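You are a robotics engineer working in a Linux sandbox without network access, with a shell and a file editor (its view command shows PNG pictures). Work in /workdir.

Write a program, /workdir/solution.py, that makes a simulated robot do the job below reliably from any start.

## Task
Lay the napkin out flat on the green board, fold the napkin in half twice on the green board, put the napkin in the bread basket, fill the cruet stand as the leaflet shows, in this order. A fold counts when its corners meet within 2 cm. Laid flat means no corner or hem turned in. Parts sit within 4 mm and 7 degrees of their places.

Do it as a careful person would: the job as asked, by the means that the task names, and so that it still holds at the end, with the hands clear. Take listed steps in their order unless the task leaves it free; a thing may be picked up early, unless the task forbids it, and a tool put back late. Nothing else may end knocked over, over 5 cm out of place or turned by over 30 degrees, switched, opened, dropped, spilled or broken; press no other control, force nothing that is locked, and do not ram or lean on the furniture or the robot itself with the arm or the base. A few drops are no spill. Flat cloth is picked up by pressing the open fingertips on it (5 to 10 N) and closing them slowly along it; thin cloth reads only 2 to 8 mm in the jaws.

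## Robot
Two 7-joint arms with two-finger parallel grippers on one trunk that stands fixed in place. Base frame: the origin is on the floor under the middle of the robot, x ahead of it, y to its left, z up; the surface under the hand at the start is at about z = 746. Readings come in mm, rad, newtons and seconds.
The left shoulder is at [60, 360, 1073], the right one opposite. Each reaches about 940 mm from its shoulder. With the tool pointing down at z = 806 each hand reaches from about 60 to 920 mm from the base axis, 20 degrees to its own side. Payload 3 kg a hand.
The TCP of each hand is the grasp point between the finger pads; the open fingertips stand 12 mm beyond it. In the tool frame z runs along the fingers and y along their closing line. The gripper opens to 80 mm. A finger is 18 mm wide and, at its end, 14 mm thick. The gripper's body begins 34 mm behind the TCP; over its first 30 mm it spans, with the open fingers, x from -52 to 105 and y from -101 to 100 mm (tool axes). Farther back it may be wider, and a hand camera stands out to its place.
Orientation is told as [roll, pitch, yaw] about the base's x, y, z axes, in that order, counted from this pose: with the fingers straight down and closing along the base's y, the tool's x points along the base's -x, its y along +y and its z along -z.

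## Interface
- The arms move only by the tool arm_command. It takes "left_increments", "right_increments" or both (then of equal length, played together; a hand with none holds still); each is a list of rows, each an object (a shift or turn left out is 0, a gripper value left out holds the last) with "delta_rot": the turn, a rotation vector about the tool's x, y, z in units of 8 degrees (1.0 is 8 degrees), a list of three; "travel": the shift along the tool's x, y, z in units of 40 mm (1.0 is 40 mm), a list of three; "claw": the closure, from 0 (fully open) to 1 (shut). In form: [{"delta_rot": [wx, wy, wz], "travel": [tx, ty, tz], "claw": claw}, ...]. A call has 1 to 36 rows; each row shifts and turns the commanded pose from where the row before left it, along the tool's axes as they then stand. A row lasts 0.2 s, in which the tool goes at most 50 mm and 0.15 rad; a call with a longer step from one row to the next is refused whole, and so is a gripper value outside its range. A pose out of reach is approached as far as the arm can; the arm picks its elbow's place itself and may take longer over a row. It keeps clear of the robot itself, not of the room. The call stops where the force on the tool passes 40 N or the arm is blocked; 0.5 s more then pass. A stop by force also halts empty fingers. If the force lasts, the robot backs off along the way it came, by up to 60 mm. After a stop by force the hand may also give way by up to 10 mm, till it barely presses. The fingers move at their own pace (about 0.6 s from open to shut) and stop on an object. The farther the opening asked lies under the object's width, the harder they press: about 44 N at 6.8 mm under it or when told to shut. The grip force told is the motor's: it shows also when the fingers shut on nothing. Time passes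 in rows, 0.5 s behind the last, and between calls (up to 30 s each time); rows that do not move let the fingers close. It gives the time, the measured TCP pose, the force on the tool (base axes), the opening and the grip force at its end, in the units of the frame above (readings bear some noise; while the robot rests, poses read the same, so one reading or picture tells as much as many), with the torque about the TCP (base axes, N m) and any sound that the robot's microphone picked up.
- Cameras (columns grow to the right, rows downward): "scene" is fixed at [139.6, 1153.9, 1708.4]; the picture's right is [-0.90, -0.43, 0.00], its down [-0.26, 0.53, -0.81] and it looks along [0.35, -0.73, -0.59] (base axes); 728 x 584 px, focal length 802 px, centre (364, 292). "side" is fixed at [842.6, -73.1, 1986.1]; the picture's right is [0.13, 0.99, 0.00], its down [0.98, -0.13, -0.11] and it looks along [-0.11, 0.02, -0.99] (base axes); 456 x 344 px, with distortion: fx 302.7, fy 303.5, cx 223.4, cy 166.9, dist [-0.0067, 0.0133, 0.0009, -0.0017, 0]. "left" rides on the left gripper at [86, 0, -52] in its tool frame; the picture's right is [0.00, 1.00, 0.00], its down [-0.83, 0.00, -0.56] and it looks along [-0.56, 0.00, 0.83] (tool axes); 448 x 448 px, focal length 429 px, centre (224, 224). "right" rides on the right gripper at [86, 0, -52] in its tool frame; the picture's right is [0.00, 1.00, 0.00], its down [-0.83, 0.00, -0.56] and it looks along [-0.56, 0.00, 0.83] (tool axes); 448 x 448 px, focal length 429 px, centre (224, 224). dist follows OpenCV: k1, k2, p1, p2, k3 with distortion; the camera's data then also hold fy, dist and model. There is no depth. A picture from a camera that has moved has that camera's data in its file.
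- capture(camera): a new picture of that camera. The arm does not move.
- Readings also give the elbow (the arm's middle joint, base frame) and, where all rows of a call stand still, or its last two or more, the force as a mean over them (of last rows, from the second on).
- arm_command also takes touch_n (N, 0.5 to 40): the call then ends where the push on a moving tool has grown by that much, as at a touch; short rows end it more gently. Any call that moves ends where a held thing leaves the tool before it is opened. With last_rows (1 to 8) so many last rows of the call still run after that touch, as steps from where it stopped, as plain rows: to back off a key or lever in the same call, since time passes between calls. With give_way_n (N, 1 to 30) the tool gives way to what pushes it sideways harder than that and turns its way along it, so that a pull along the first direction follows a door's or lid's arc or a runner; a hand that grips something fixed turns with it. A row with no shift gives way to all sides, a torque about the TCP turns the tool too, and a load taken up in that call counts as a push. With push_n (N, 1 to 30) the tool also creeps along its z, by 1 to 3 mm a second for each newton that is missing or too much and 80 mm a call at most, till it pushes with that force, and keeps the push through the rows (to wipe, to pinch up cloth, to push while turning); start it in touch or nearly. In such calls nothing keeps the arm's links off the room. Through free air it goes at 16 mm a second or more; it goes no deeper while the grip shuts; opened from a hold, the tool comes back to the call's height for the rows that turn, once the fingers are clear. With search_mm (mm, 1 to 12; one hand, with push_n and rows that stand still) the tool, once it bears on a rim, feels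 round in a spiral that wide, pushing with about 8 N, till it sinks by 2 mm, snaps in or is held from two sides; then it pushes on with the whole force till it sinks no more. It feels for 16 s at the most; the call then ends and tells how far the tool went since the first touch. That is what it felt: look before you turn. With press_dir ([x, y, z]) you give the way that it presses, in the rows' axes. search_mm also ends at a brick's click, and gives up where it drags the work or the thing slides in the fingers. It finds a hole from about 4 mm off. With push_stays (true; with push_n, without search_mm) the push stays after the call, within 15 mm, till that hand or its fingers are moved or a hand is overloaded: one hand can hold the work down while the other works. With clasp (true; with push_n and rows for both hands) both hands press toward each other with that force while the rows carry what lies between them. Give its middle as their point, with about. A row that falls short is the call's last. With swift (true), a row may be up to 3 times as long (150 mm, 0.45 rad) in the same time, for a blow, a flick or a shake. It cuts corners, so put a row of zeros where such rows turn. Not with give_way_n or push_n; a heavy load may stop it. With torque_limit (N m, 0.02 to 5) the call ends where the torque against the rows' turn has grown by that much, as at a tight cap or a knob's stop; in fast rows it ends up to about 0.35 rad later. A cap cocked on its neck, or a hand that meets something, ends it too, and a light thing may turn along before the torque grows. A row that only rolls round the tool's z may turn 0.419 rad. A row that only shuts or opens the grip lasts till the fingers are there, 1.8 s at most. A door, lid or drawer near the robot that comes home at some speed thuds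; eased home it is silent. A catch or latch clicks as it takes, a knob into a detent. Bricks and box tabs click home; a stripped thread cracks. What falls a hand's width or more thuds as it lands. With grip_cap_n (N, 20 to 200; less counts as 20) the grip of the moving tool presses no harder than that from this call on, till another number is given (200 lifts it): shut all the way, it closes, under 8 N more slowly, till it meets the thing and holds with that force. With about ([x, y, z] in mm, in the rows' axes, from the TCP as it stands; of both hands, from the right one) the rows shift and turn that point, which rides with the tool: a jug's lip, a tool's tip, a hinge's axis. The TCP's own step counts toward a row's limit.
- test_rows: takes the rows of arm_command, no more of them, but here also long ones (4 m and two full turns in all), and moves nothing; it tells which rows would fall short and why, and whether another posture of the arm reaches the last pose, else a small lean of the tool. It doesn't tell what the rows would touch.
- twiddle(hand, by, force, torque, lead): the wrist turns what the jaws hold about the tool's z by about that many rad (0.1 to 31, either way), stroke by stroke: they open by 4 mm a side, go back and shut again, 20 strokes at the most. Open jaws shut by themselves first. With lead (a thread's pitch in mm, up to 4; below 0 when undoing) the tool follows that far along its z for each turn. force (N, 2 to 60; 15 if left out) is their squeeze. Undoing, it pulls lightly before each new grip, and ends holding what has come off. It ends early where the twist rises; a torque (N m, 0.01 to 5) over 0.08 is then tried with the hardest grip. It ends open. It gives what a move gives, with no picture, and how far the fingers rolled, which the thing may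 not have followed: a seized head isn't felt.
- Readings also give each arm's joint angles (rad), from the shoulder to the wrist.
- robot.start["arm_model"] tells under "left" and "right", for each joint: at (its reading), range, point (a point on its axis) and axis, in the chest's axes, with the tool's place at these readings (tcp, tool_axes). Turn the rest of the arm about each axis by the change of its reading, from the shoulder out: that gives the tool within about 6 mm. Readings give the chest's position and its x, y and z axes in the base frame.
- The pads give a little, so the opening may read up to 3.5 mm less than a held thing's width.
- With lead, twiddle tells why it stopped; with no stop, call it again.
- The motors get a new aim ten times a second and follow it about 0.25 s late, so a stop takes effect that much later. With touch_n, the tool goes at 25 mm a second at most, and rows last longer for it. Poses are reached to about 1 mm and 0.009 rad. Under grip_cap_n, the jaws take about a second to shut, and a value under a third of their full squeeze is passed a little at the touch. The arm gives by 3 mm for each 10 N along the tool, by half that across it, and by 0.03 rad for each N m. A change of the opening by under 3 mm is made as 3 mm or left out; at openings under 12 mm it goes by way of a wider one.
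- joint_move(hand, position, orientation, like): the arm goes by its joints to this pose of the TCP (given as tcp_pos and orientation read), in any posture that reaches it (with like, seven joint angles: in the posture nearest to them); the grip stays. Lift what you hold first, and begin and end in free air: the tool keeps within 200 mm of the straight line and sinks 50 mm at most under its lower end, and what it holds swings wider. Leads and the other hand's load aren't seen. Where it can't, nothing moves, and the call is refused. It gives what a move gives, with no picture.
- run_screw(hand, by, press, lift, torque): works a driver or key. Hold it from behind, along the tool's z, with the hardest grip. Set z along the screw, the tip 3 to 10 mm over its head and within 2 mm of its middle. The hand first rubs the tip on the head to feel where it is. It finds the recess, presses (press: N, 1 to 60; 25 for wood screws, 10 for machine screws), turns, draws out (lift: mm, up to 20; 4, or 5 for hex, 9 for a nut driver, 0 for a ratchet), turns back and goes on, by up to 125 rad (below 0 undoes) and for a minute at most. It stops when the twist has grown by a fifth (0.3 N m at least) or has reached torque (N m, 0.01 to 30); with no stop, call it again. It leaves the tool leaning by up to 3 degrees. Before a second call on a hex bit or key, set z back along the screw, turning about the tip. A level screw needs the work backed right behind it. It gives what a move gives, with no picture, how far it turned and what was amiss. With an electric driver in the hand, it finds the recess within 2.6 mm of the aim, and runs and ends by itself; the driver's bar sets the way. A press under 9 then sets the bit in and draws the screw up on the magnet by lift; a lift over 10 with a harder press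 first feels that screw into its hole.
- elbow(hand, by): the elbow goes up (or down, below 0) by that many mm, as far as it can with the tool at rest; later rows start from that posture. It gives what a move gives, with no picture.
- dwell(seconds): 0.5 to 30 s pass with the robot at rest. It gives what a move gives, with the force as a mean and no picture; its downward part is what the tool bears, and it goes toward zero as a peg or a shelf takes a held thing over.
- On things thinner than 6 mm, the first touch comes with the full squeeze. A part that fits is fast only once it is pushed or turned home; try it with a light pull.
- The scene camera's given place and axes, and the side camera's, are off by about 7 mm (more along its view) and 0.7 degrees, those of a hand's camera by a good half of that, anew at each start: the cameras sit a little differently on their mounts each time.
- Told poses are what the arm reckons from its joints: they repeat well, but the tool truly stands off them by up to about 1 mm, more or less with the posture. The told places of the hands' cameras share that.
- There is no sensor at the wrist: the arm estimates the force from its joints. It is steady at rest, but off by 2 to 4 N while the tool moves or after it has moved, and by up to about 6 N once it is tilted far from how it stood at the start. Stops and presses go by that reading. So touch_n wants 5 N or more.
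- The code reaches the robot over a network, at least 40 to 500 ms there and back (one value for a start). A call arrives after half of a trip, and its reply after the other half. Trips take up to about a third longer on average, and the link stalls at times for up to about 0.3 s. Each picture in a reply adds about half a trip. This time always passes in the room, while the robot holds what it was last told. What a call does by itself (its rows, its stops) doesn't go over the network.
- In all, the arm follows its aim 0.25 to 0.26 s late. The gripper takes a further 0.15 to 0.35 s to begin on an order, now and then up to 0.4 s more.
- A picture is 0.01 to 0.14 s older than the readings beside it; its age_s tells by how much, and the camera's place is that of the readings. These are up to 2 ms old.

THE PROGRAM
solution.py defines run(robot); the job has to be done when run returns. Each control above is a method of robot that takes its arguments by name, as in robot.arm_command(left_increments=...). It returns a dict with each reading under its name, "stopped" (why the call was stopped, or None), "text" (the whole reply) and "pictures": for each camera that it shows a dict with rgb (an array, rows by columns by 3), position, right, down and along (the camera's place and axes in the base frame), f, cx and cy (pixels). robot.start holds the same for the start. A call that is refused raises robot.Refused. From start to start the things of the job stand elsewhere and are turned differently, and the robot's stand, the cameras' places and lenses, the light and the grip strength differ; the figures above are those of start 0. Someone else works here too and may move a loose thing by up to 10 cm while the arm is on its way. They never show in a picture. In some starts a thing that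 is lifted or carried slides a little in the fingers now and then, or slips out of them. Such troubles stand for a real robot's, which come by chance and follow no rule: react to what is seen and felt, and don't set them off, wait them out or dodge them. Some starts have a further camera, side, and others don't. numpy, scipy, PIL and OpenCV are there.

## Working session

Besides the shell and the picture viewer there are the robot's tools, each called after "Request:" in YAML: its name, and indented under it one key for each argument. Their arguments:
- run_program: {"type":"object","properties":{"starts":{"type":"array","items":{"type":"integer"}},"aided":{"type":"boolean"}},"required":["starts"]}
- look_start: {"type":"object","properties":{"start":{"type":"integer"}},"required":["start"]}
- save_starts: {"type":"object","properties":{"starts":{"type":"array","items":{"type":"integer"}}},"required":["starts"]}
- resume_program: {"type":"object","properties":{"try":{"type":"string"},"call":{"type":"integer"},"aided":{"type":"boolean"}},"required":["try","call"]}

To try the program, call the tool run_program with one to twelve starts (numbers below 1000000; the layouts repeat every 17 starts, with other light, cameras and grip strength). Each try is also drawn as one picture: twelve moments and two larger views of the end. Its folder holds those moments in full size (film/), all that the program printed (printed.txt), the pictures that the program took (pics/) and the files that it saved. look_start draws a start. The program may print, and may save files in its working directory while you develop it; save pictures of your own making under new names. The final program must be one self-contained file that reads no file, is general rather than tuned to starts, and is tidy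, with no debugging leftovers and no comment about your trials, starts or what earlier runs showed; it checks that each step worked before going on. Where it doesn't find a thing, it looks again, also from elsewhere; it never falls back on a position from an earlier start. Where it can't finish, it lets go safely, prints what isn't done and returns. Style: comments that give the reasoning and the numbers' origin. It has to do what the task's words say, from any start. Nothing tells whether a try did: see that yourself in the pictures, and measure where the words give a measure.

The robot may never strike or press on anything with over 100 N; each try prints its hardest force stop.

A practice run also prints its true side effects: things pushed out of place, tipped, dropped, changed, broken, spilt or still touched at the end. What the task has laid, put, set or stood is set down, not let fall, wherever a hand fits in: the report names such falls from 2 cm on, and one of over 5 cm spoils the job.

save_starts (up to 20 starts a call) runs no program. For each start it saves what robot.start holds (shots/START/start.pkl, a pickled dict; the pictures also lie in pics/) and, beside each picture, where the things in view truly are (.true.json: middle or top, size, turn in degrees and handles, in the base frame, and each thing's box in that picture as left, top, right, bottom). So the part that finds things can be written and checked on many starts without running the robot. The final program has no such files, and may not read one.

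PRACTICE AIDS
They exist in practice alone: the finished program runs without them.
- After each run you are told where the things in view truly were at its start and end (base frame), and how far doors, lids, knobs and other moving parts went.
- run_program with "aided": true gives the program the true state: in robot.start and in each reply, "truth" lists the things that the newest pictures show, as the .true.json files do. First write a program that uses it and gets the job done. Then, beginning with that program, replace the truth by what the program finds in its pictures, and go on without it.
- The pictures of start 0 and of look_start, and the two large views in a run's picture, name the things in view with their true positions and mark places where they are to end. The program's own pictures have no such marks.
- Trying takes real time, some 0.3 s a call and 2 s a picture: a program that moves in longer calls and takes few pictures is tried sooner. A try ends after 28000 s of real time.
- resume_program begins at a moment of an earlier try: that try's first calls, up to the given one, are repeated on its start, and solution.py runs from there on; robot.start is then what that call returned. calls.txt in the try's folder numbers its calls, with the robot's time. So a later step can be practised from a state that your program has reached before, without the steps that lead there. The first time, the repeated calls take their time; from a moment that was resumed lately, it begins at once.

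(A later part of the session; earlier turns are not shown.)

```bash
cd /workdir; cat src/g_handle.py
```

```text
# ----------------------------------------------------------------------------- handling the napkin

PINCH_OPENING = 46.0    # a shorter span of flat cloth does not buckle: the fingers just slide over it
FINGERTIP = 13.5        # the TCP's height when the fingertips rest on one layer
PATIENCE = 3000.0       # seconds for the napkin, which is some seven times what it needs if all goes well
OVERHANG = 17.0         # of a hem over the table's edge: enough for the pads, and not drooping out of their reach


def backed(p, distance):
    """The pose drawn back along its own fingers."""
    return p - np.r_[axes(p)[:, 2] * distance, 0, 0, 0]


def reaching(hand, p):
    """The pose, leaning as far as it takes to bring the wrist neither too far from the shoulder nor too near."""
    p = p.copy()
    while -999 < reach_left(hand, p) < 15 and norm(p[4:]) < 60:
        away = p[:2] - SHOULDER[hand][:2]
        p[4:] += 3 * unit(away) * (1 if norm(away) > 450 else -1)
    return p


def by_tip(xy, z, yaw, lean, way, opening):
    """The pose that has the end of one finger's pad at a point, with the other finger toward `way`."""
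    p = pose((0, 0), 0, yaw, lean)
    _, across, along = axes(p).T
    p[:3] = np.r_[xy, z] + across * np.sign(across[:2] @ way) * opening / 2 - along * 12
    return p


class Hold:
    """How a hand holds a hem by its faces: closing along `way`, with its camera outward.

    Leaning about the closing line leaves the pads as they are; a positive `aside` draws the wrist away from the shoulder.
    That spares the elbow, and the wrist, which bends back by only 33 degrees, when the hand is almost before its shoulder."""

    def __init__(self, hand, way, edge):
        self.way, self.edge, self.yaw, self.aside = way, edge, bearing(way) - 90 * OUTWARD[hand], 0.0
        self.aside = min((20 - reach_left(hand, self.at(edge, BOARD_Z, 35, 79))) / 2.2, 20)
        if edge[1] * OUTWARD[hand] > 160:
            self.aside = max(self.aside, (edge[1] * OUTWARD[hand] - 130) / 10)

    def at(self, xy, z, tilt, opening=0, wider=0.0):
        """The pose with the near fingertip at a point."""
        tip = Rotation.from_rotvec(np.r_[self.way[1], -self.way[0], 0] * tilt, degrees=True).as_matrix()
        p = pose_from(np.zeros(3), tip @ axes(pose((0, 0), 0, self.yaw, heading(self.yaw) * (wider - self.aside))), self.yaw)
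        return by_tip(xy, z + abs(self.aside) / 6, p[3], p[4:], self.way, opening)


class Cloth:
    """Seeing the napkin, taking it, letting it go, smoothing it and sliding it.

    A pinch from above leaves a lasting crease and a long tail. So it serves only to pick the heap up;
    to be laid or folded, a hem is slid a little over the table's front edge and taken by its faces."""

    def __init__(self, worker):
        self.worker, self.board = worker, worker.board
        self.missed = []                                # where pinches have just failed
        self.cramped = 0                                # how often an arm has fallen short at the table's edge
        self.place = self.board.world((-80, -350))      # where to look for the napkin first

    def see(self):
        """The napkin from above. It is searched for if it is not where it was left."""
        worker = self.worker
        self.let_go()
        if worker.now["time"] > PATIENCE:
            raise GiveUp("the napkin takes too long")
        worker.go({"left": REST["left"]})
        for spot in [self.place, *self.board.world([(0, 0), (-80, -350), (200, -360), (-200, -100), (200, 0)])]:
            napkin = None
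            with contextlib.suppress(GiveUp):
                for _ in range(3):
                    # The fingers cover the picture's near corners, so the napkin is kept toward its far side.
                    napkin = Napkin(worker.look("right", on_level(spot - (70, 0), BOARD_Z), 550, 180), self.board)
                    snap(napkin)
                    if napkin.area:
                        self.place = (napkin.outline.min(0) + napkin.outline.max(0)) / 2
                    if not len(napkin.cut):
                        break
                    spot = self.place + 35 * unit(napkin.cut.mean(0) - self.place) * (norm(self.place - spot) < 45)
            if napkin and napkin.area:
                return napkin
        raise GiveUp("the napkin is not to be seen")

    def feasible(self, hand, poses, opening):
        """Within reach, clear of the room, and not so far across that the forearm would bar the other arm."""
        good = (reach_left(hand, poses) > 10) & (poses[:, 1] * OUTWARD[hand] > -230)
        if good.any():
            good[good] = self.worker.clearance(poses[good], opening) > 6
        return good

    def level(self, xy, way, opening):
        """Whether both fingertips stand on one level, behind the table's edge."""
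        tips = [xy + way * side * (opening / 2 + 12) for side in (1, -1)]
        return self.overhang(tips).max() < -3 and len(set(map(self.worker.surface, tips))) == 1

    def press_on(self, poses, opening, gap=3):
        """Set the fingertips on the cloth and let them settle evenly. A strong push would overshoot on its way in."""
        worker = self.worker
        stopped = (worker.go({h: backed(p, 60) for h, p in poses.items()}, opening) or
                   worker.move({h: backed(p, gap) for h, p in poses.items()}, 15) or
                   worker.grip(poses, [opening] * (8 + gap // 2), push_n=6, give_way_n=1, grip_cap_n=20))
        if stopped:
            debug("press stopped", stopped[:70], poses)
            self.back_off(poses)
        return not stopped

    def back_off(self, hands):
        self.worker.move({h: backed(self.worker.aim[h], 55) for h in hands}, 20)

    def pinch(self, napkin, by_hem):
        """Press the right hand's open fingertips on the cloth and close them along it: along a hem, or well inside.

        Returns whether it was on a hem."""
        worker, plans = self.worker, []
        opening = PINCH_OPENING + 10 * min(len(self.missed), 3)
        for rank, (xy, inward) in enumerate(napkin.hem_spots() if by_hem else []):
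            plans += [(10 * rank + 15 * abs(turns) - 300, xy, wrap(inward - 60) + 60 + 180 * turns) for turns in (0, 1, -1)]
        depth = napkin.depth[::10, ::10]
        inner = depth > min(40, depth.max() - 10)
        for xy, deep in zip(napkin.plan.xy[::10, ::10][inner], depth[inner]):
            cost = norm(xy - (500, -250)) / 20 - min(deep, 70)
            plans += [(cost + abs(wrap(yaw - 90 - 90 * len(self.missed), 180)) / 30, xy, yaw) for yaw in (0, 45, 90, 135)]
        for _, xy, yaw in sorted(plans, key=lambda plan: plan[0] + sum(100 * (norm(plan[1] - spot) < 25) for spot in self.missed)):
            p = reaching("right", pose(xy, worker.surface(xy) + FINGERTIP, yaw))
            if self.level(xy, heading(yaw + 90), opening) and self.feasible("right", p[None], opening)[0]:
                break
        else:
            raise GiveUp("the napkin lies out of reach")
        if self.press_on({"right": p}, opening, gap=14):
            # A stop halts the jaws where they are, and half shut they would read as if they held something.
            if worker.grip(["right"], [opening] * 2 + list(np.linspace(opening, 0, 13)[1:]) + [0] * 2, push_n=10):
                worker.grip(["right"], [0] * 5)
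            worker.held.add("right")
            debug("pinch", p, napkin.plan.at(napkin.depth, xy[None]), worker.width("right"))
            self.carry([{"right": raised(worker.aim["right"], 50)}], 12)
        self.missed = [] if worker.held else self.missed + [xy]
        return by_hem and napkin.gap_to_outline(xy) < 35

    def play(self, stations, step=30.0):
        """Carry the cloth through a list of poses if that way is clear."""
        clear = self.worker.passable({h: [station[h] for station in stations] for h in stations[0]}, 0)
        if not clear:
            debug("play no clear way", stations)
        return clear and self.carry(stations, step)

    def carry(self, stations, step):
        """Move the holding hands through a list of poses. False if one was stopped or has lost the cloth."""
        worker = self.worker
        stopped = worker.move({h: [station[h] for station in stations] for h in stations[0]}, step)
        lost = {hand for hand in worker.held if not 0.5 < worker.width(hand) < 25}
        worker.held -= lost
        if stopped or lost:
            debug("play", str(stopped)[:60], lost, {h: worker.at(h) for h in stations[0]})
        return not stopped and not lost

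    def release(self):
        """Open the hands, which are low over the table, and lift them off the cloth."""
        worker, hands = self.worker, sorted(self.worker.held)
        if hands:
            worker.grip(hands, [10, 20, 30, 40, 50, 50, 50])
            worker.held.clear()
            worker.move({h: reaching(h, raised(worker.aim[h], 60)) for h in hands}, 20)

    def let_go(self):
        """Set down anyhow whatever is still held: near the board's middle or, if there is no way there, straight below."""
        worker = self.worker
        if len(worker.held) == 1:
            worker.go({other_hand(hand): REST[other_hand(hand)] for hand in worker.held})
        if worker.held:
            apart = 125 * (len(worker.held) - 1)
            down = {h: reaching(h, pose(self.board.world((-60, OUTWARD[h] * apart - 40)), BOARD_Z + 40, -90 * OUTWARD[h])) for h in worker.held}
            if worker.route(down, 50) is None:
                down = {h: raised(worker.aim[h], min(0.0, BOARD_Z + 50 - worker.aim[h][2])) for h in down}
            worker.go(down, step=25)
            self.place = np.mean([worker.aim[h][:2] for h in down], 0)
            self.release()

    def smooth(self, tip, outward):
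        """Turn a curled corner out. Tilted, the inner finger holds the cloth while the outer one opens over the flap."""
        worker, plans = self.worker, []
        for hand, half_turns, lean, slant in itertools.product(HANDS, (-1, 0, 1), (0, 10, -10, 20, -20), (0, 12, -12, 24, -24)):
            out = heading(bearing(outward) + slant)
            heel, yaw = tip - out * 44, wrap(bearing(out) - 90, 180) + 180 * half_turns
            path = np.array([by_tip(heel, worker.surface(heel) + high + abs(lean) / 7, yaw, out * tilt + heading(yaw) * lean, out, opening + 28)
                             for high, tilt, opening in ((40, 14, 6), (6, 14, 6), (-0.5, 14, 6), (-0.5, 7, 22), (-0.5, 4, 28), (0, -3, 28))])
            if self.level(heel + out * 28, out, 28) and self.feasible(hand, path, 28).all():
                plans.append((2 * abs(lean) + abs(slant) + abs(yaw + 45 * OUTWARD[hand]) / 10 + 10 * (hand == "left"), hand, path))
        debug("smooth", tip, len(plans), plans and min(plan[0] for plan in plans))
        if plans:
            _, hand, path = min(plans, key=lambda plan: plan[0])
            if not (worker.go({hand: path[0]}, 6) or worker.move({hand: path[1]}, 12) or
                    worker.move({hand: path[2:]}, 3.5, [6, 6, 22, 28, 28])):
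                worker.wait(0.5)
            self.back_off([hand])

    def tracks(self, spots, pivot, goal, turn):
        """The ways of hands that press on the cloth at these spots while it slides, or None if there is no room for them."""
        if len(spots) == 2:
            # Two hands press with shut fingers and keep their cameras away from each other.
            line = wrap(bearing(spots["left"] - spots["right"]) - 90) + 90
            opening, yaws = 0, {"left": [line - 180], "right": [line]}
        else:
            opening, yaws = 80, {"right": [45 - turn / 2 + more for more in (0, 45, -45, 90, -90, 135)]}
        middle, tracks = np.mean(list(spots.values()), 0), {}
        for hand, spot in spots.items():
            for yaw in yaws[hand] if self.board.covers(spot, -10) else []:
                # Where one hand is behind the other, both lean apart to make room for their wrists.
                track = np.array([pose(pivot + (goal - pivot) * part + rotation(turn * part) @ (spot - pivot), BOARD_Z + FINGERTIP + 1,
                                       yaw + turn * part, rotation(turn * part) @ unit(middle - spot) * (10, 0)) for part in np.linspace(0, 1, 10)])
                if hand not in tracks and self.feasible(hand, track, opening).all():
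                    tracks[hand] = track
        return tracks if len(tracks) == len(spots) else None

    def pairs(self, napkin, middle, facing):
        """Spots for both hands on a line across a bearing. The left hand may have to make room for the bottles."""
        for left, slant in itertools.product((115, 90, 60, 30), (0, 25, -25)):
            across = heading(facing + 90 + slant)
            spots = {"left": napkin.inside(middle + across * left, 28), "right": napkin.inside(middle - across * min(230 - left, 135), 28)}
            if norm(spots["left"] - spots["right"]) > 185:
                yield spots

    def slide(self, choices, pivot, goal, turn):
        """Press on the cloth and drag it, so that `pivot` comes to `goal` and it turns round that.

        Each choice is a spot for the right hand or for both; the first one that there is room for is taken."""
        worker = self.worker
        tracks = next(filter(None, (self.tracks(spots, pivot, goal, turn) for spots in choices)), None)
        debug("slide", pivot, goal, turn, tracks and [track[0][:2] for track in tracks.values()])
        if not tracks or not self.press_on({h: track[0] for h, track in tracks.items()}, 80 * (len(tracks) == 1)):
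            return False
        stopped = worker.move({h: track[1:] - track[0] + worker.aim[h] for h, track in tracks.items()}, 12, push_n=8)
        self.back_off(tracks)
        self.place = goal + rotation(turn) @ (self.place - pivot)
        return not stopped

    def centre(self, napkin, goal, turn):
        """Bring the cloth's middle to a goal and turn it. It is drawn by its leading part, since pushed cloth rucks up."""
        middle = napkin.box.centre
        ahead = middle + unit(goal - middle) * min(norm(goal - middle) * 2, 70)
        return (abs(turn) > 8 and self.slide(self.pairs(napkin, ahead, self.board.yaw - turn / 2), middle, goal, turn) or
                self.slide([{"right": napkin.inside(spot, 50)} for spot in np.linspace(ahead, goal, 4)], middle, goal, np.clip(turn, -30, 30)))

    def on_edge(self, u, v):
        return self.board.world((self.worker.table_edge + u, v))

    def overhang(self, xy):
        return self.worker.table_edge - self.board.local(xy)[..., 0]

    def at_edge(self, holds, *stations):
        """Paths for the near fingertips; a station is its distance behind the edge, its height, the tilt and the opening."""
        return {h: [hold.at(hold.edge + heading(self.board.yaw) * u, TABLE_Z + high, tilt, opening) for u, high, tilt, opening in stations]
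                for h, hold in holds.items()}

    def apart(self, poses):
        """The poses moved apart till the hands have the room that they are given on free ways."""
        gap = gap_between_arms(poses["left"], poses["right"]) if len(poses) == 2 else math.inf
        return {h: p + np.r_[heading(self.board.yaw + 90) * OUTWARD[h] * max(0.0, 30 - gap) * 0.6, 0, 0, 0, 0] for h, p in poses.items()}

    def scoop(self, spots, way, thickest, steep=False):
        """Bring the near finger up under the overhanging cloth and close the far one on it. `spots` are the v's.

        Returns each hand's hold, or None if the jaws are empty or read more than `thickest`."""
        worker = self.worker
        holds = {h: Hold(h, way, self.on_edge(0, v)) for h, v in spots.items()}
        # Hands at the two corners of a narrow end must lean apart by 4 degrees each, on the mean.
        close = len(spots) == 2 and spots["left"] - spots["right"] < 200
        asides = np.maximum([hold.aside for hold in holds.values()], -4 if close else 6 * (self.cramped % 3))
        for hold, aside in zip(holds.values(), asides - (asides.mean() + 4) * close):
            hold.aside = aside
        along = functools.partial(self.at_edge, holds)
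        # Close to the robot an upright tool is in line with the forearm, where the wrist may flip; so it comes in tilted.
        # Hands that are far apart are too near their shoulders for that, and tilt as they go down.
        first, then = (22, 22) if close or len(spots) == 1 else (0, 12)
        if worker.go(self.apart({h: path[0] for h, path in along((70, 110, first, 79)).items()}), 79):
            return None
        # The hem droops by up to 18 mm. The tilt keeps the far finger above the cloth; close to the robot
        # there is less room for it, since the gripper's body must stay above the robot's own base, also as it leans aside.
        most = max(abs(hold.aside) for hold in holds.values())
        low, tilt = (-25, 29) if self.on_edge(0, 0)[0] > 290 else (-19.5 + most / 5.5, 21 - most / 14)
        # Where there is room, a `steep` far finger comes down from above. It drags less of the top layer into the jaws.
        last = np.clip((self.on_edge(0, 0)[0] - 250) / 4, 0, 20) * steep + 22
        stopped = (worker.move(along((-32, 35, then, 79)), 25) or worker.move(along((-32, low, tilt, 79), (-3.5, low, tilt, 79)), 10) or
                   worker.move(along((-3, -9, 29, 79), (-3, 6, 29, 79)), 5) or
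                   worker.move(along((1, 6, last, 0)), 3, [79, 0]) or worker.grip(spots, [0] * 4, grip_cap_n=20))
        debug("scoop", stopped, [worker.width(h) for h in spots], [hold.aside for hold in holds.values()],
              [worker.now[h + "_joint angles"][2:6] for h in spots])
        if not stopped and all(0.5 < worker.width(h) < thickest for h in spots):
            worker.held.update(holds)
            return holds
        self.cramped += "short" in (stopped or "")
        self.leave_edge(holds)
        return None

    def leave_edge(self, holds):
        worker = self.worker
        worker.move(self.at_edge(holds, (-3, 10, 22, 70)), 6, [min(map(worker.width, holds)), 70])
        worker.held.clear()
        worker.move(self.at_edge(holds, (-30, 16, 20, 70), (-30, 40, 14, 70), (70, 110, 14, 70)), 15)
        worker.move(self.apart({h: worker.aim[h] for h in holds}))
```

```bash
cd /workdir; cat src/h_spread.py; cat src/z_main.py
```

```text
# ----------------------------------------------------------------------------- laying the napkin flat

HEM_HANG, CORNER_HANG = 290.0, 398.0        # how far the napkin hangs down at least, when held at a hem and at a corner
LEVEL = 82.0                                # the lean of a hand that takes the hanging cloth from the side
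# The way of the hands as they lay the cloth, as distance from its end and height. The lower hem touches the board
# while they already move along it, and is dragged for 4 cm, so that it is drawn out and not tucked under.
LAYING = ((385, 390), (365, 335), (350, 310), (295, 273), (95, 73), (32, 12), (0, 0))
ROUNDS = 30
CURLED, TURNED_IN = 11.0, 15.0      # how far a corner's outline stays back: up to 10 mm when flat, 17 mm and more when tucked


class Spreader(Cloth):
    """Hung from any point, the napkin's lowest tip is a corner. Hung from a corner and from a point of a far hem,
    it can be laid down with one whole hem free. Hung from that hem and laid down again, it lies flat."""

    def __init__(self, worker):
        super().__init__(worker)
        self.backgrounds = {}

    def at_posts(self, holder):
        """One hand above the station, and the other one's camera looking up at it from the side."""
        taker = other_hand(holder)
        return {holder: pose(STATION, HANG_Z, -150 * OUTWARD[holder]),
                taker: camera_pose(on_level(STATION, 1020), 345, -90 * OUTWARD[taker], 104)}

    def sight(self, taker, yaw):
        view = self.worker.picture(taker)
        debug("   true", yaw, ROBOT[0].n, (truth(ROBOT[0].last, "napkin") or {}).get("own_corners"))
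        return view, hanging_outline(view, self.backgrounds[taker]), yaw

    def scan(self, holder):
        """Turn the hanging cloth before the other hand's camera. Returns its shape, or None."""
        worker, taker, posts, sights = self.worker, other_hand(holder), self.at_posts(holder), []
        if worker.go({taker: posts[taker]}, 80) or not self.carry([{holder: posts[holder]}], 30):
            debug("scan no way")
            return None
        view, outline, _ = self.sight(taker, 0)
        if not outline.any() and worker.width(holder) < 1.2:
            return None
        # A short hang is let down till its tip is before the camera.
        lowest = at_station(view)[outline, 2].min(initial=1130)
        for yaw in np.linspace(-150, -10, 6) * OUTWARD[holder]:
            if not self.carry([{holder: pose(STATION, HANG_Z - max(0, lowest - 985), yaw)}], 25):
                return None
            worker.wait(0.5)
            sights.append(self.sight(taker, yaw))
        drape = Drape(sights)
        return drape if len(drape.points) > 1000 else None

    def catch(self, holder, drape, lowest, above):
        """Turn the cloth's lowest tip, or else a high and narrow fold, toward the other hand, and close that on it."""
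        worker, taker, plans = self.worker, other_hand(holder), []
        for way in range(0, 360, 10):
            point, thick = drape.bite(way, lowest, above)
            for swing in (0, 20, -20):
                approach = swing - 90 * OUTWARD[taker]
                yaw = wrap(approach - way + 80 * OUTWARD[holder]) - 80 * OUTWARD[holder]
                if abs(yaw + 80 * OUTWARD[holder]) < 125:
                    plans.append((thick + abs(swing) / 4 - 1.8 * point[2] * (not lowest), yaw, approach, point, thick))
        _, yaw, approach, point, thick = min(plans, key=lambda plan: plan[0])
        if not self.carry([{holder: pose(STATION, worker.aim[holder][2], yaw)}], 25):
            return False
        worker.wait(1.0)
        lag = drape.lag(*self.sight(taker, yaw))
        target = drape.turned(point, yaw + lag)
        p = pose(target, target[2], approach, heading(approach) * LEVEL)
        debug("catch", lowest, "hang", worker.aim[holder][2] - drape.tip()[2], "yaw", yaw, approach, lag, target, thick)
        if worker.move({taker: backed(p, 70)}, opening=80) or worker.move({taker: p}, 15):
            return False
        worker.grip([taker], [60, 40, 20, 0, 0, 0], grip_cap_n=20)
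        debug("  width", worker.width(taker))
        if 0.5 < worker.width(taker) < 25:
            worker.held.add(taker)
            return True
        worker.move({taker: backed(p, 120)}, 20, 80)
        return False

    def swing(self, holder, angles, abreast):
        """Stations that raise the taker and bring the holder round it to its own side, by angles from straight above.

        For the hands to end abreast, the taker makes room and comes upright on the way."""
        worker, taker, side = self.worker, other_hand(holder), OUTWARD[holder]
        high, low = worker.aim[holder], worker.aim[taker]
        length, stations = norm(high[:3] - low[:3]) - 22, []
        for angle in angles:
            up, out = heading(angle) * length
            part = angle / angles[-1]
            xy = low[:2] + (STATION - (0, side * length / 2 * abreast) - low[:2]) * part
            yaw = low[3] + (90 * side - low[3]) * part
            p = pose(xy, min(HANG_Z - max(up, 0), low[2] + (HANG_Z - low[2]) * angle / 80), yaw, heading(yaw) * LEVEL * (min(1, 2.5 * (1 - part)) if abreast else 1))
            stations.append({taker: p, holder: pose(xy + (0, side * out), p[2] + up, high[3] - (90 * side + high[3]) * part * abreast)})
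        return stations

    def open_in_air(self, napkin, by_hem):
        """Hang the cloth up by a hem and its lowest tip, or else hand it over till it hangs from a corner, and take a
        fold of a far hem. Then lay it down with both hands."""
        worker, holder = self.worker, "right"
        by_hem = self.pinch(napkin, by_hem)
        lifted = raised(worker.aim[holder], 330)
        lifted[0] = max(lifted[0], 440)     # higher up the hand must keep this far from its shoulder
        if not worker.held or not self.play([{holder: reaching(holder, lifted)}, {holder: pose(STATION, HANG_Z, 150)}], 40):
            return
        self.place = STATION
        for turns_left in range(4, -1, -1):
            drape = self.scan(holder)
            hang = worker.aim[holder][2] - drape.tip()[2] if drape else 0
            if hang < 130:
                return
            # Folded cloth ends in several tips; taken by less, the lowest one may come alone.
            if not self.catch(holder, drape, hang < CORNER_HANG, 22 if turns_left > 2 else 12):
                continue
            by_hem &= HEM_HANG < hang < CORNER_HANG
            if by_hem or hang >= CORNER_HANG or not turns_left:
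                span = norm(worker.aim["left"][:3] - worker.aim["right"][:3]) - 8
                # A line from a hem to a far corner is 30 degrees off square to that hem; held so, the cloth hangs flat.
                if self.play(self.swing(holder, (20, 45, 68, 90, 120)[:4 + by_hem], True)):
                    self.lay(span * math.cos(math.radians(30 * by_hem)), -1, span / 2 * by_hem)
                return
            self.play(self.swing(holder, (20, 45, 70, 95, 125), False))
            if len(worker.held) < 2:
                return
            worker.grip([holder], [20, 40, 60, 80])
            worker.held.remove(holder)
            holder = other_hand(holder)

    def lay(self, span, cloth_side, lower=0.0):
        """Draw the hanging cloth down over the board, so that it lies beyond the hands (1) or before them (-1).

        A right hand that is `lower` comes down sooner and stays there."""
        worker, way, short = self.worker, heading(self.board.yaw) * cloth_side, {"left": 0.0, "right": lower}
        # The left hand keeps off the bottles, the right one off the basket.
        for u in range(122, 60, -10) if cloth_side < 0 else [-168]:
            ends = {h: self.board.world((u, min(-20, 92 - span / 2) + OUTWARD[h] * span / 2)) for h in HANDS}
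            # At the end the fingers lean toward the cloth, so that it leaves them flat.
            stations = [{h: reaching(h, pose(ends[h] + way * max(far, short[h]), BOARD_Z + 28 + max(high - short[h], 0), worker.aim[h][3],
                                             way * 20 * (high - short[h] < 70 or high < 100))) for h in HANDS} for far, high in LAYING]
            if worker.clearance(stations[-1]["right"], 50, [worker.basket]) > 10:
                break
        self.place = (ends["left"] + ends["right"]) / 2 + way * 150
        debug("lay", span, cloth_side, stations[-1])
        if self.play(stations[:1]):
            worker.wait(0.7)
            if self.play(stations[1:], 22):
                self.release()

    def slide_hem(self, napkin, hem, turn, goal):
        """Bring a hem's middle to a goal and turn it, with the hands on the cloth behind it."""
        facing = self.board.yaw - turn
        return self.slide(self.pairs(napkin, hem + heading(facing) * 95, facing), hem, goal, turn)

    def free_hem(self, napkin):
        """The edge that is most likely a whole hem, as its length and two points near its ends; or None."""
        def worth(turn):
            left, right = napkin.edge(self.board.yaw + turn)
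            points = np.array([napkin.nearest(point) for point in np.linspace(left, right, 9)[2:-2]])
            return norm(left - right) + 70 * napkin.like_hem(points, np.tile(unit(left - right), (5, 1))).mean() - abs(turn) / 4
        left, right = napkin.edge(self.board.yaw + max(range(-110, 111, 2), key=worth))
        inset = unit(right - left) * 32
        spots = napkin.nearest(left + inset), napkin.nearest(right - inset)
        return (norm(right - left), *spots) if norm(spots[0] - spots[1]) > 185 else None

    def lay_again(self, napkin, left, right, cloth_side):
        """Take an edge at two points, let the cloth hang from it and lay it down anew. False if it had to be moved first."""
        span, turn = norm(left - right), wrap(self.board.yaw + 90 - bearing(left - right))
        v = min(90 - span / 2, max(-self.board.centre[1], -90))
        if abs(turn) > 45 or not self.slide_hem(napkin, (left + right) / 2, turn, self.on_edge(-OVERHANG - 1, v)):
            self.centre(napkin, self.board.world((-25, -30)), turn)
            return False
        if holds := self.scoop({h: v + OUTWARD[h] * span / 2 for h in HANDS}, heading(self.board.yaw), 17):
            lift = self.at_edge(holds, (10, 50, 20, 0), (70, 180, 15, 0))
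            if self.carry([{h: lift[h][i] for h in HANDS} for i in range(2)], 20):
                self.lay(span - 3, cloth_side)
        return True

    def learn_backgrounds(self):
        for holder in HANDS:
            taker = other_hand(holder)
            if taker not in self.backgrounds:
                posts = self.at_posts(holder)
                if self.worker.go({taker: posts[taker]}, 80) or self.worker.go({holder: posts[holder]}):
                    raise GiveUp("the hands do not get to where the napkin is to hang")
                self.backgrounds[taker] = self.worker.picture(taker)

    def lay_flat(self, folded):
        """Open the napkin, turn curled corners out and see that all of it lies on the board.

        A pinch would take both layers of a `folded` one at its hem."""
        board, smoothed, side = self.board, 0, 0
        hung, patience = 2 * folded, 0
        self.learn_backgrounds()
        for _ in range(ROUNDS):
            napkin = self.see()
            spread, middle, goal = napkin.area / SIDE ** 2, napkin.box.centre, board.world((-10, -20))
            debug("t", self.worker.now["time"], "area", spread, (napkin.sides(), napkin.dents()) if spread > 0.8 else "")
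            if napkin.lies_open():
                dents = napkin.dents()[0]
                if (not board.covers(napkin.quad, 2).all() or board.local(middle)[1] > 5) and norm(goal - middle) > 12:
                    self.centre(napkin, goal, board.yaw - napkin.box.yaw)
                    continue
                if dents.max() > (CURLED, TURNED_IN, math.inf)[smoothed]:
                    for corner in napkin.quad[dents > CURLED]:
                        self.smooth(napkin.nearest(corner), unit(corner - middle))
                    smoothed += 1
                    continue
                if dents.max() < TURNED_IN and board.covers(napkin.quad, 8).all():
                    return napkin
            # Cloth that shows little more than half of its area lies double; it is given one turn, straight from the air.
            smoothed, least = 0, 0.47 if side == 0 and hung > 2 * folded else 0.58
            hem = self.free_hem(napkin) if spread > least and patience < (7 if spread > 0.87 else 4) else None
            debug("hem", hem, side, patience)
            if hem is None:
                self.open_in_air(napkin, hung % 3 < 2)
                hung, patience, side = hung + 1, 0, 0
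            elif self.overhang(napkin.outline).max() > 3:
                self.centre(napkin, middle + heading(board.yaw) * 60, 0)
                patience += 0.5
            else:
                # An edge that is not a whole hem, or has been tried, goes to the far side, which brings the other one near.
                wish = 1 if hem[0] > SIDE - 25 and side != 1 else -1
                laid = self.lay_again(napkin, *hem[1:], wish)
                side, patience = (wish, patience + 1) if laid else (side, patience + 0.75)
        raise GiveUp("the napkin does not lie flat")


# ----------------------------------------------------------------------------- the job

def withdraw(worker):
    """Open the hands, which hold nothing aloft by now, and take them away from the work."""
    for hand in HANDS:
        with contextlib.suppress(worker.robot.Refused):
            worker.grip([hand], [max(worker.width(hand), 40)] * 3)
            worker.held.discard(hand)
            if worker.go({hand: REST[hand]}):
                worker.move({hand: reaching(hand, raised(worker.aim[hand], 100))}, 20)


def run(robot):
    worker = Worker(robot)
    open_steps = ["the napkin is not folded and in the bread basket", "the cruet stand is not filled"]
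    try:
        worker.survey()
        worker.locate_basket()
        worker.feel_table_edge()
        Folder(worker).fold_and_serve()
        del open_steps[0]
        Cruets(worker).fill()
        del open_steps[0]
    except (GiveUp, robot.Refused) as reason:
        print(f"Not done: {'; '.join(open_steps)}. Reason: {reason}")
    withdraw(worker)
```

```bash
cd /workdir; cat src/c_body.py src/f_napkin.py src/f_shape.py
```

```text
# ----------------------------------------------------------------------------- reach and clearance

SHOULDER = {"left": np.array([60.0, 360.0, 1073.0]), "right": np.array([60.0, -360.0, 1073.0])}
ARM_SPAN = 719.0        # shoulder to wrist centre with the arm straight, from the arm model
ARM_FOLDED = 230.0      # the same with the elbow 5 degrees from its end
WRIST_BACK = 207.0      # the wrist centre lies this far behind the TCP ...
WRIST_ASIDE = 88.0      # ... and this far off the tool's axis, toward the shoulder
# Joint 7 turns from -209 to 119 degrees (mirrored on the right); 15 degrees are kept in hand.
YAW_RANGE = {"left": (-194.0, 104.0), "right": (-104.0, 194.0)}


def wrist_centres(hand, poses):
    z = axes(poses)[..., 2]
    on_axis = poses[..., :3] - WRIST_BACK * z
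    home = SHOULDER[hand] - on_axis
    home -= z * (home * z).sum(-1, keepdims=True)
    return on_axis + WRIST_ASIDE * home / np.linalg.norm(home, axis=-1, keepdims=True)


def reach_left(hand, poses):
    """How many mm of reach are to spare at each pose; none at all where the wrist cannot turn that far."""
    poses = np.asarray(poses, float)
    arm = wrist_centres(hand, poses) - SHOULDER[hand]
    turn = poses[..., 3] - np.degrees(np.arctan2(arm[..., 1], arm[..., 0]))
    low, high = YAW_RANGE[hand]
    far = np.linalg.norm(arm, axis=-1)
    spare = np.minimum(ARM_SPAN - far, far - ARM_FOLDED)
    return np.where((turn < low) | (turn > high), -1000.0, spare)


def box_points(x, y, z, pitch):
    """Points on the faces of a box given by its three ranges."""
    ticks = [np.linspace(a, b, max(2, math.ceil(abs(b - a) / pitch) + 1)) for a, b in (x, y, z)]
    grid = np.stack(np.meshgrid(*ticks, indexing="ij"), -1)
    inner = np.zeros(grid.shape[:3], bool)
    inner[1:-1, 1:-1, 1:-1] = True
    return grid[~inner]


def finger_points(opening):
    """The pads are 18 x 14 mm; toward the body the fingers bend outward by 12 mm."""
    half = opening / 2
    finger = np.vstack([box_points((-9, 9), (half, half + 14), (-6, 12), 6),
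                        box_points((-10, 10), (half + 10, half + 20), (-15, -15), 6),
                        box_points((-11, 11), (half + 12, half + 26), (-34, -24), 8)])
    return np.vstack([finger, finger * [1, -1, 1]])


def body_points():
    """The gripper behind the fingers, as measured in pictures of one hand taken by the other."""
    around = np.array([heading(a) for a in range(0, 360, 20)])
    parts = [box_points((-20, 20), (-102, 102), (-62, -34), 10),
             box_points((-27, 27), (-102, 102), (-122, -76), 16),
             box_points((-52, -25), (-16, 16), (-90, -54), 10),
             box_points((76, 110), (-16, 16), (-93, -58), 11)]
    parts += [box_points((x, x), (-8, 8), (-122 + 0.45 * x, -106 + 0.45 * x), 16) for x in range(30, 80, 10)]
    parts += [np.column_stack([around * radius, np.full(len(around), z)])
              for radius, z in ((46, -120), (90, -125), (90, -155), (46, -190), (60, -230), (60, -300))]
    return np.vstack(parts)


BODY = body_points()


def hand_points(poses, points):
    poses = np.asarray(poses, float)
    return poses[..., None, :3] + points @ np.swapaxes(axes(poses), -1, -2)


def arm_points(hand, p):
    """A coarse outline of hand, wrist and forearm, as centres and radii of balls."""
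    tool = np.array([[0, y, z] for y in (-75, -25, 25, 75) for z in (-55, -95)] +
                    [[0, 0, -5], [93, 0, -75], [-35, 0, -72], [0, 0, -150], [0, 0, -210], [0, 0, -260]], float)
    radii = [33] * 8 + [30, 25, 25, 85, 55, 55] + [85, 70, 70]
    wrist = wrist_centres(hand, p)
    elbow = (wrist + SHOULDER[hand]) / 2 + [0, 0, 180]
    forearm = [wrist + (elbow - wrist) * k for k in (0, 0.3, 0.6)]
    return np.vstack([hand_points(p, tool), forearm]), np.array(radii, float)


def gap_between_arms(left, right):
    (a, ra), (b, rb) = arm_points("left", left), arm_points("right", right)
    return float((np.linalg.norm(a[:, None] - b[None], axis=-1) - ra[:, None] - rb[None]).min())


# ----------------------------------------------------------------------------- seeing the napkin

SIDE = 334.0            # the napkin is a square of 22 checks and a narrow stripe along each hem
CHECK = 14.7


class Napkin:
    """The cloth as one picture from above shows it."""

    def __init__(self, view, board):
        self.plan = plan = Plan(view, view.locate(view.centre, BOARD_Z), 360, BOARD_Z + 1)
        self.pink = cv2.GaussianBlur(pinkness(plan.rgb), (0, 0), 0.8)
        on_board = board.covers(plan.xy, -4)
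        # Left of the board stand red bottles. White checks are closed over where they look like the table.
        allowed = plan.seen & (board.local(plan.xy)[..., 1] < board.half[1] + 5)
        coloured = opened((self.pink > 0.14) & allowed, 1)
        plain = on_board & (self.pink > -0.25) & allowed
        cloth = opened(np.where(on_board, closed(plain, 2), closed(coloured | plain, 11)), 3)
        labels, count = ndimage.label(cloth)
        reds = np.bincount(labels[cloth & (self.pink > 0.5)], minlength=count + 1)
        self.mask = ndimage.binary_fill_holes(labels == np.argmax(reds)) & (reds.max() > 300)
        self.area = float(self.mask.sum())
        self.cut = plan.xy[self.mask & grown(~plan.seen, 3)]    # where the view ends before the cloth does
        if self.area:
            contour = max(cv2.findContours(self.mask.astype(np.uint8), cv2.RETR_EXTERNAL, cv2.CHAIN_APPROX_NONE)[0], key=len)
            self.outline = contour[:, 0] + plan.origin
            self.box = enclosing_block(self.outline, BOARD_Z)

    def quad(self):
        """Where lines fitted to the outline's four sides meet: far left, near left, near right and far right."""
        local, lines = self.box.local(self.outline) / self.box.half, []
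        for axis, sign in ((1, 1), (0, -1), (1, -1), (0, 1)):
            side = self.outline[(sign * local[:, axis] > 0.6) & (np.abs(local[:, 1 - axis]) < 0.75)]
            if len(side) < 40:
                return self.box.corners()
            dx, dy, x, y = cv2.fitLine(side.astype(np.float32), cv2.DIST_HUBER, 0, 0.01, 0.01).ravel()
            lines.append((-dy, dx, y * dx - x * dy))
        lines = np.array(lines, float)
        return np.array([np.linalg.lstsq(lines[[i - 1, i], :2], lines[[i - 1, i], 2], rcond=None)[0] for i in range(4)])

    def nearest(self, point):
        return self.outline[np.argmin(np.linalg.norm(self.outline - point, axis=1))]

    def depth(self):
        return ndimage.distance_transform_edt(self.mask)

    def inside(self, point, margin):
        """The nearest place that has cloth all round it for that far, or for as far as there is any."""
        places = self.plan.xy[self.depth >= min(margin, self.depth.max())]
        return places[np.argmin(np.linalg.norm(places - point, axis=1))]

    def edge(self, facing):
        """The left and the right end of what lies within 15 mm of a ruler that is pushed against the cloth along a bearing."""
        ahead, aside = (self.outline @ rotation(facing)).T
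        touching = aside[ahead < ahead.min() + 15]
        return np.array([[ahead.min(), touching.max()], [ahead.min(), touching.min()]]) @ rotation(facing).T

    def like_hem(self, points, ways):
        """From 0 to 1: how much of the pattern inside these outline points is that of flat checks which run along `ways`."""
        along, inward = np.meshgrid(np.arange(-28, 29, 2.0), np.arange(4, 33, 2.0))
        values = self.plan.at(self.pink, points[:, None] + along.reshape(-1, 1) * ways[:, None] + inward.reshape(-1, 1) * (ways @ rotation(90))[:, None])
        values -= values.mean(1, keepdims=True)
        waves = [2 * np.abs(np.mean(values * np.exp(1j * math.pi / CHECK * axis.ravel()), 1)) ** 2 for axis in (along, inward)]
        return 2 * np.sqrt(waves[0] * waves[1]) / (values.var(1) + 1e-6)

    def hem_spots(self):
        """Places just inside a flat hem, each with the bearing into the cloth. Those farthest from a corner come first."""
        ring = self.outline[::4].astype(float)
        ways = np.roll(ring, -6, 0) - np.roll(ring, 6, 0)
        ways /= np.linalg.norm(ways, axis=1, keepdims=True) + 1e-9
        hem = ndimage.uniform_filter1d(self.like_hem(ring, ways), 5, mode="wrap") > 0.5
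        square = np.sum((np.roll(ways, -7, 0) @ rotation(-90)) * np.roll(ways, 7, 0), 1) > 0.93
        spots = []
        for first in np.nonzero(hem & ~np.roll(hem, 1))[0]:
            run = (np.arange(np.argmin(np.roll(hem, -first))) + first) % len(ring)
            # A flat hem ends 25 mm beyond such a run: squarely at a corner, or else in a ridge, where it may still be taken.
            before, after = square.take(first - np.arange(9), mode="wrap").any(), square.take(run[-1] + np.arange(9), mode="wrap").any()
            run, onward = (run, 1) if before else (run[::-1], -1)
            far = np.linalg.norm(ring[run] - ring[run[0]], axis=1)
            wish = far[-1] / 2 if before == after else np.clip(far[-1] + 4, 64, SIDE / 2 - 20)
            i = np.argmin(np.abs(far - wish))
            inward = ways[run[max(i - 2, 0)]] @ rotation(90)
            if far[-1] > (25 if before == after else 10):
                spots.append((far[i], ring[run[i]] + rotation(bearing(inward)) @ (21, onward * (wish - far[i])), bearing(inward)))
        return [spot[1:] for spot in sorted(spots, key=lambda spot: -spot[0])]

    def gap_to_outline(self, points):
        return np.linalg.norm(np.asarray(points)[..., None, :] - self.outline, axis=-1).min(-1)

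    def sides(self):
        """The lengths of the quad's left, near, right and far side."""
        return np.linalg.norm(self.quad - np.roll(self.quad, -1, 0), axis=1)

    def dents(self):
        """How far the outline stays from each of the quad's corners, and from its sides at the worst place."""
        along = np.linspace(self.quad, np.roll(self.quad, 1, 0), 12)[2:-2]
        return self.gap_to_outline(self.quad), self.gap_to_outline(along).max()

    def unevenness(self):
        """The worst local stretch of the checks inside the quad. A flap that lies on top breaks their even run."""
        along = np.stack(np.meshgrid(*[np.arange(7, side - 7, 2.0) for side in (self.sides()[::2].mean(), self.sides()[1::2].mean())]))
        s, t = (along / (along.max((1, 2), keepdims=True) + 8))[..., None]
        a, b, c, d = self.quad
        values = self.plan.at(self.pink, (a + (b - a) * s) * (1 - t) + (d + (c - d) * s) * t)
        values -= ndimage.gaussian_filter(values, 8)
        waves = ndimage.gaussian_filter(values * np.exp(-1j * math.pi / CHECK * along), (0, 5, 5), mode="constant")[:, 4:-4, 4:-4]
        slips = [np.angle(shifted / waves[:, 1:, 1:]) for shifted in (waves[:, :-1, 1:], waves[:, 1:, :-1])]
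        return float(np.hypot(*slips).max()) / 2 * CHECK / math.pi

    def lies_open(self):
        """No hem is turned in, which would shorten two sides by at least a check."""
        return self.area > 0.94 * SIDE ** 2 and self.sides().min() > SIDE - 11 and self.dents()[1] < 12


STATION = np.array([550.0, 0.0])    # where the cloth is hung up, midway between the shoulders
HANG_Z = 1325.0                     # as high as an upright hand gets there; the cloth's diagonal hangs clear from it
HORIZON = 900.0                     # lower down the bottles show behind the hanging cloth


def at_station(view):
    """Where each pixel's ray passes the station."""
    rays, home = view.rays(np.stack(np.indices(view.seen.shape)[::-1], -1)), STATION - view.position[:2]
    return view.position + rays * (norm(home) / (rays[..., :2] @ unit(home)))[..., None]


def hanging_outline(view, empty):
    """What is pinker than in the same view without the cloth, or much darker. Checks that are neither are closed over."""
    now, then = (cv2.GaussianBlur(v.rgb.astype(np.float32), (0, 0), 1) for v in (view, empty))
    places = at_station(view)
    near = (np.linalg.norm(places[..., :2] - STATION, axis=-1) < 150) & (places[..., 2] > HORIZON) & view.seen
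    # The camera sets its exposure anew; the least of some neighbours forgives a pixel's shift.
    darker = np.log((cv2.erode(then.mean(-1), disc(1)) + 12) / (now.mean(-1) + 12))
    darker -= np.median(darker[~near & (then.max(-1) < 240)])
    pinker = pinkness(now) - cv2.dilate(pinkness(then), disc(1))
    changed = near & ((darker > 0.3) | opened(pinker > 0.12, 1))
    red = changed & (pinker > 0.3)
    changed &= grown(red, 40)
    labels, count = ndimage.label(closed(changed, 14))
    reds = np.bincount(labels[red], minlength=count + 1)
    return ndimage.binary_fill_holes(labels == np.argmax(reds)) & (reds.max() > 100)


class Drape:
    """The shape of the hanging cloth, carved out of the outlines that it shows while the holding hand turns it.

    `points` are the middles of 4 mm cubes, round the holder's axis and as they would stand with its yaw at 0."""

    def __init__(self, sights):
        ticks = np.arange(-140.0, 141, 4)
        points = np.stack(np.meshgrid(ticks, ticks, np.arange(HORIZON, HORIZON + 270, 4)), -1).reshape(-1, 3)
        # The cloth sways a little from one picture to the next, so each outline is given 3 mm more.
        misses = sum(sample(grown(outline, 4), view.project(self.turned(points, yaw))) < 0.5 for view, outline, yaw in sights)
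        self.points = points[misses == 0]
        # A tip may be lost in the one view that sees it edge-on.
        self.with_tips = points[misses <= 1]

    @staticmethod
    def turned(points, yaw):
        return np.concatenate([STATION + points[..., :2] @ rotation(yaw).T, points[..., 2:]], -1)

    def lag(self, view, outline, yaw):
        """By how many degrees the cloth stands turned against the hand in this view."""
        seen = grown(outline, 4)[::8, ::8]

        def misfit(more):
            pixels = np.clip((view.project(self.turned(self.points, yaw + more)) / 8).round().astype(int), 0, len(seen) - 1)
            expected = np.zeros_like(seen)
            expected[pixels[:, 1], pixels[:, 0]] = True
            return (expected ^ seen).sum() + abs(more) / 2
        return min(range(-36, 37, 3), key=misfit)

    def tip(self):
        points = self.with_tips
        lowest = points[points[:, 2] <= np.sort(points[:, 2])[3]]
        return np.median(lowest, 0)

    def bite(self, way, lowest, above):
        """Where level fingers that come along a bearing take the lowest tip, or else the fold that stands out toward them.

        Returns that point, so far above the cloth's end, and how thick the cloth is there across the fingers."""
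        points = self.with_tips if lowest else self.points
        along, across = (points[:, :2] @ rotation(way)).T
        end = self.tip() if lowest else points[np.argmin(np.c_[along, points[:, 2]] @ heading(25))]
        depth, level = end[:2] @ heading(way) + (-3 if lowest else 26), end[2] + above
        taken = across[(np.abs(points[:, 2] - level) < 7) & (along < depth + 10) & (np.linalg.norm(points[:, :2] - end[:2], axis=1) < 70)]
        if not len(taken):
            return end, math.inf
        aside = end[:2] @ heading(way + 90) if lowest else (taken.min() + taken.max()) / 2
        return np.r_[rotation(way) @ (depth, aside), level], 2 * np.abs(taken - aside).max()
```

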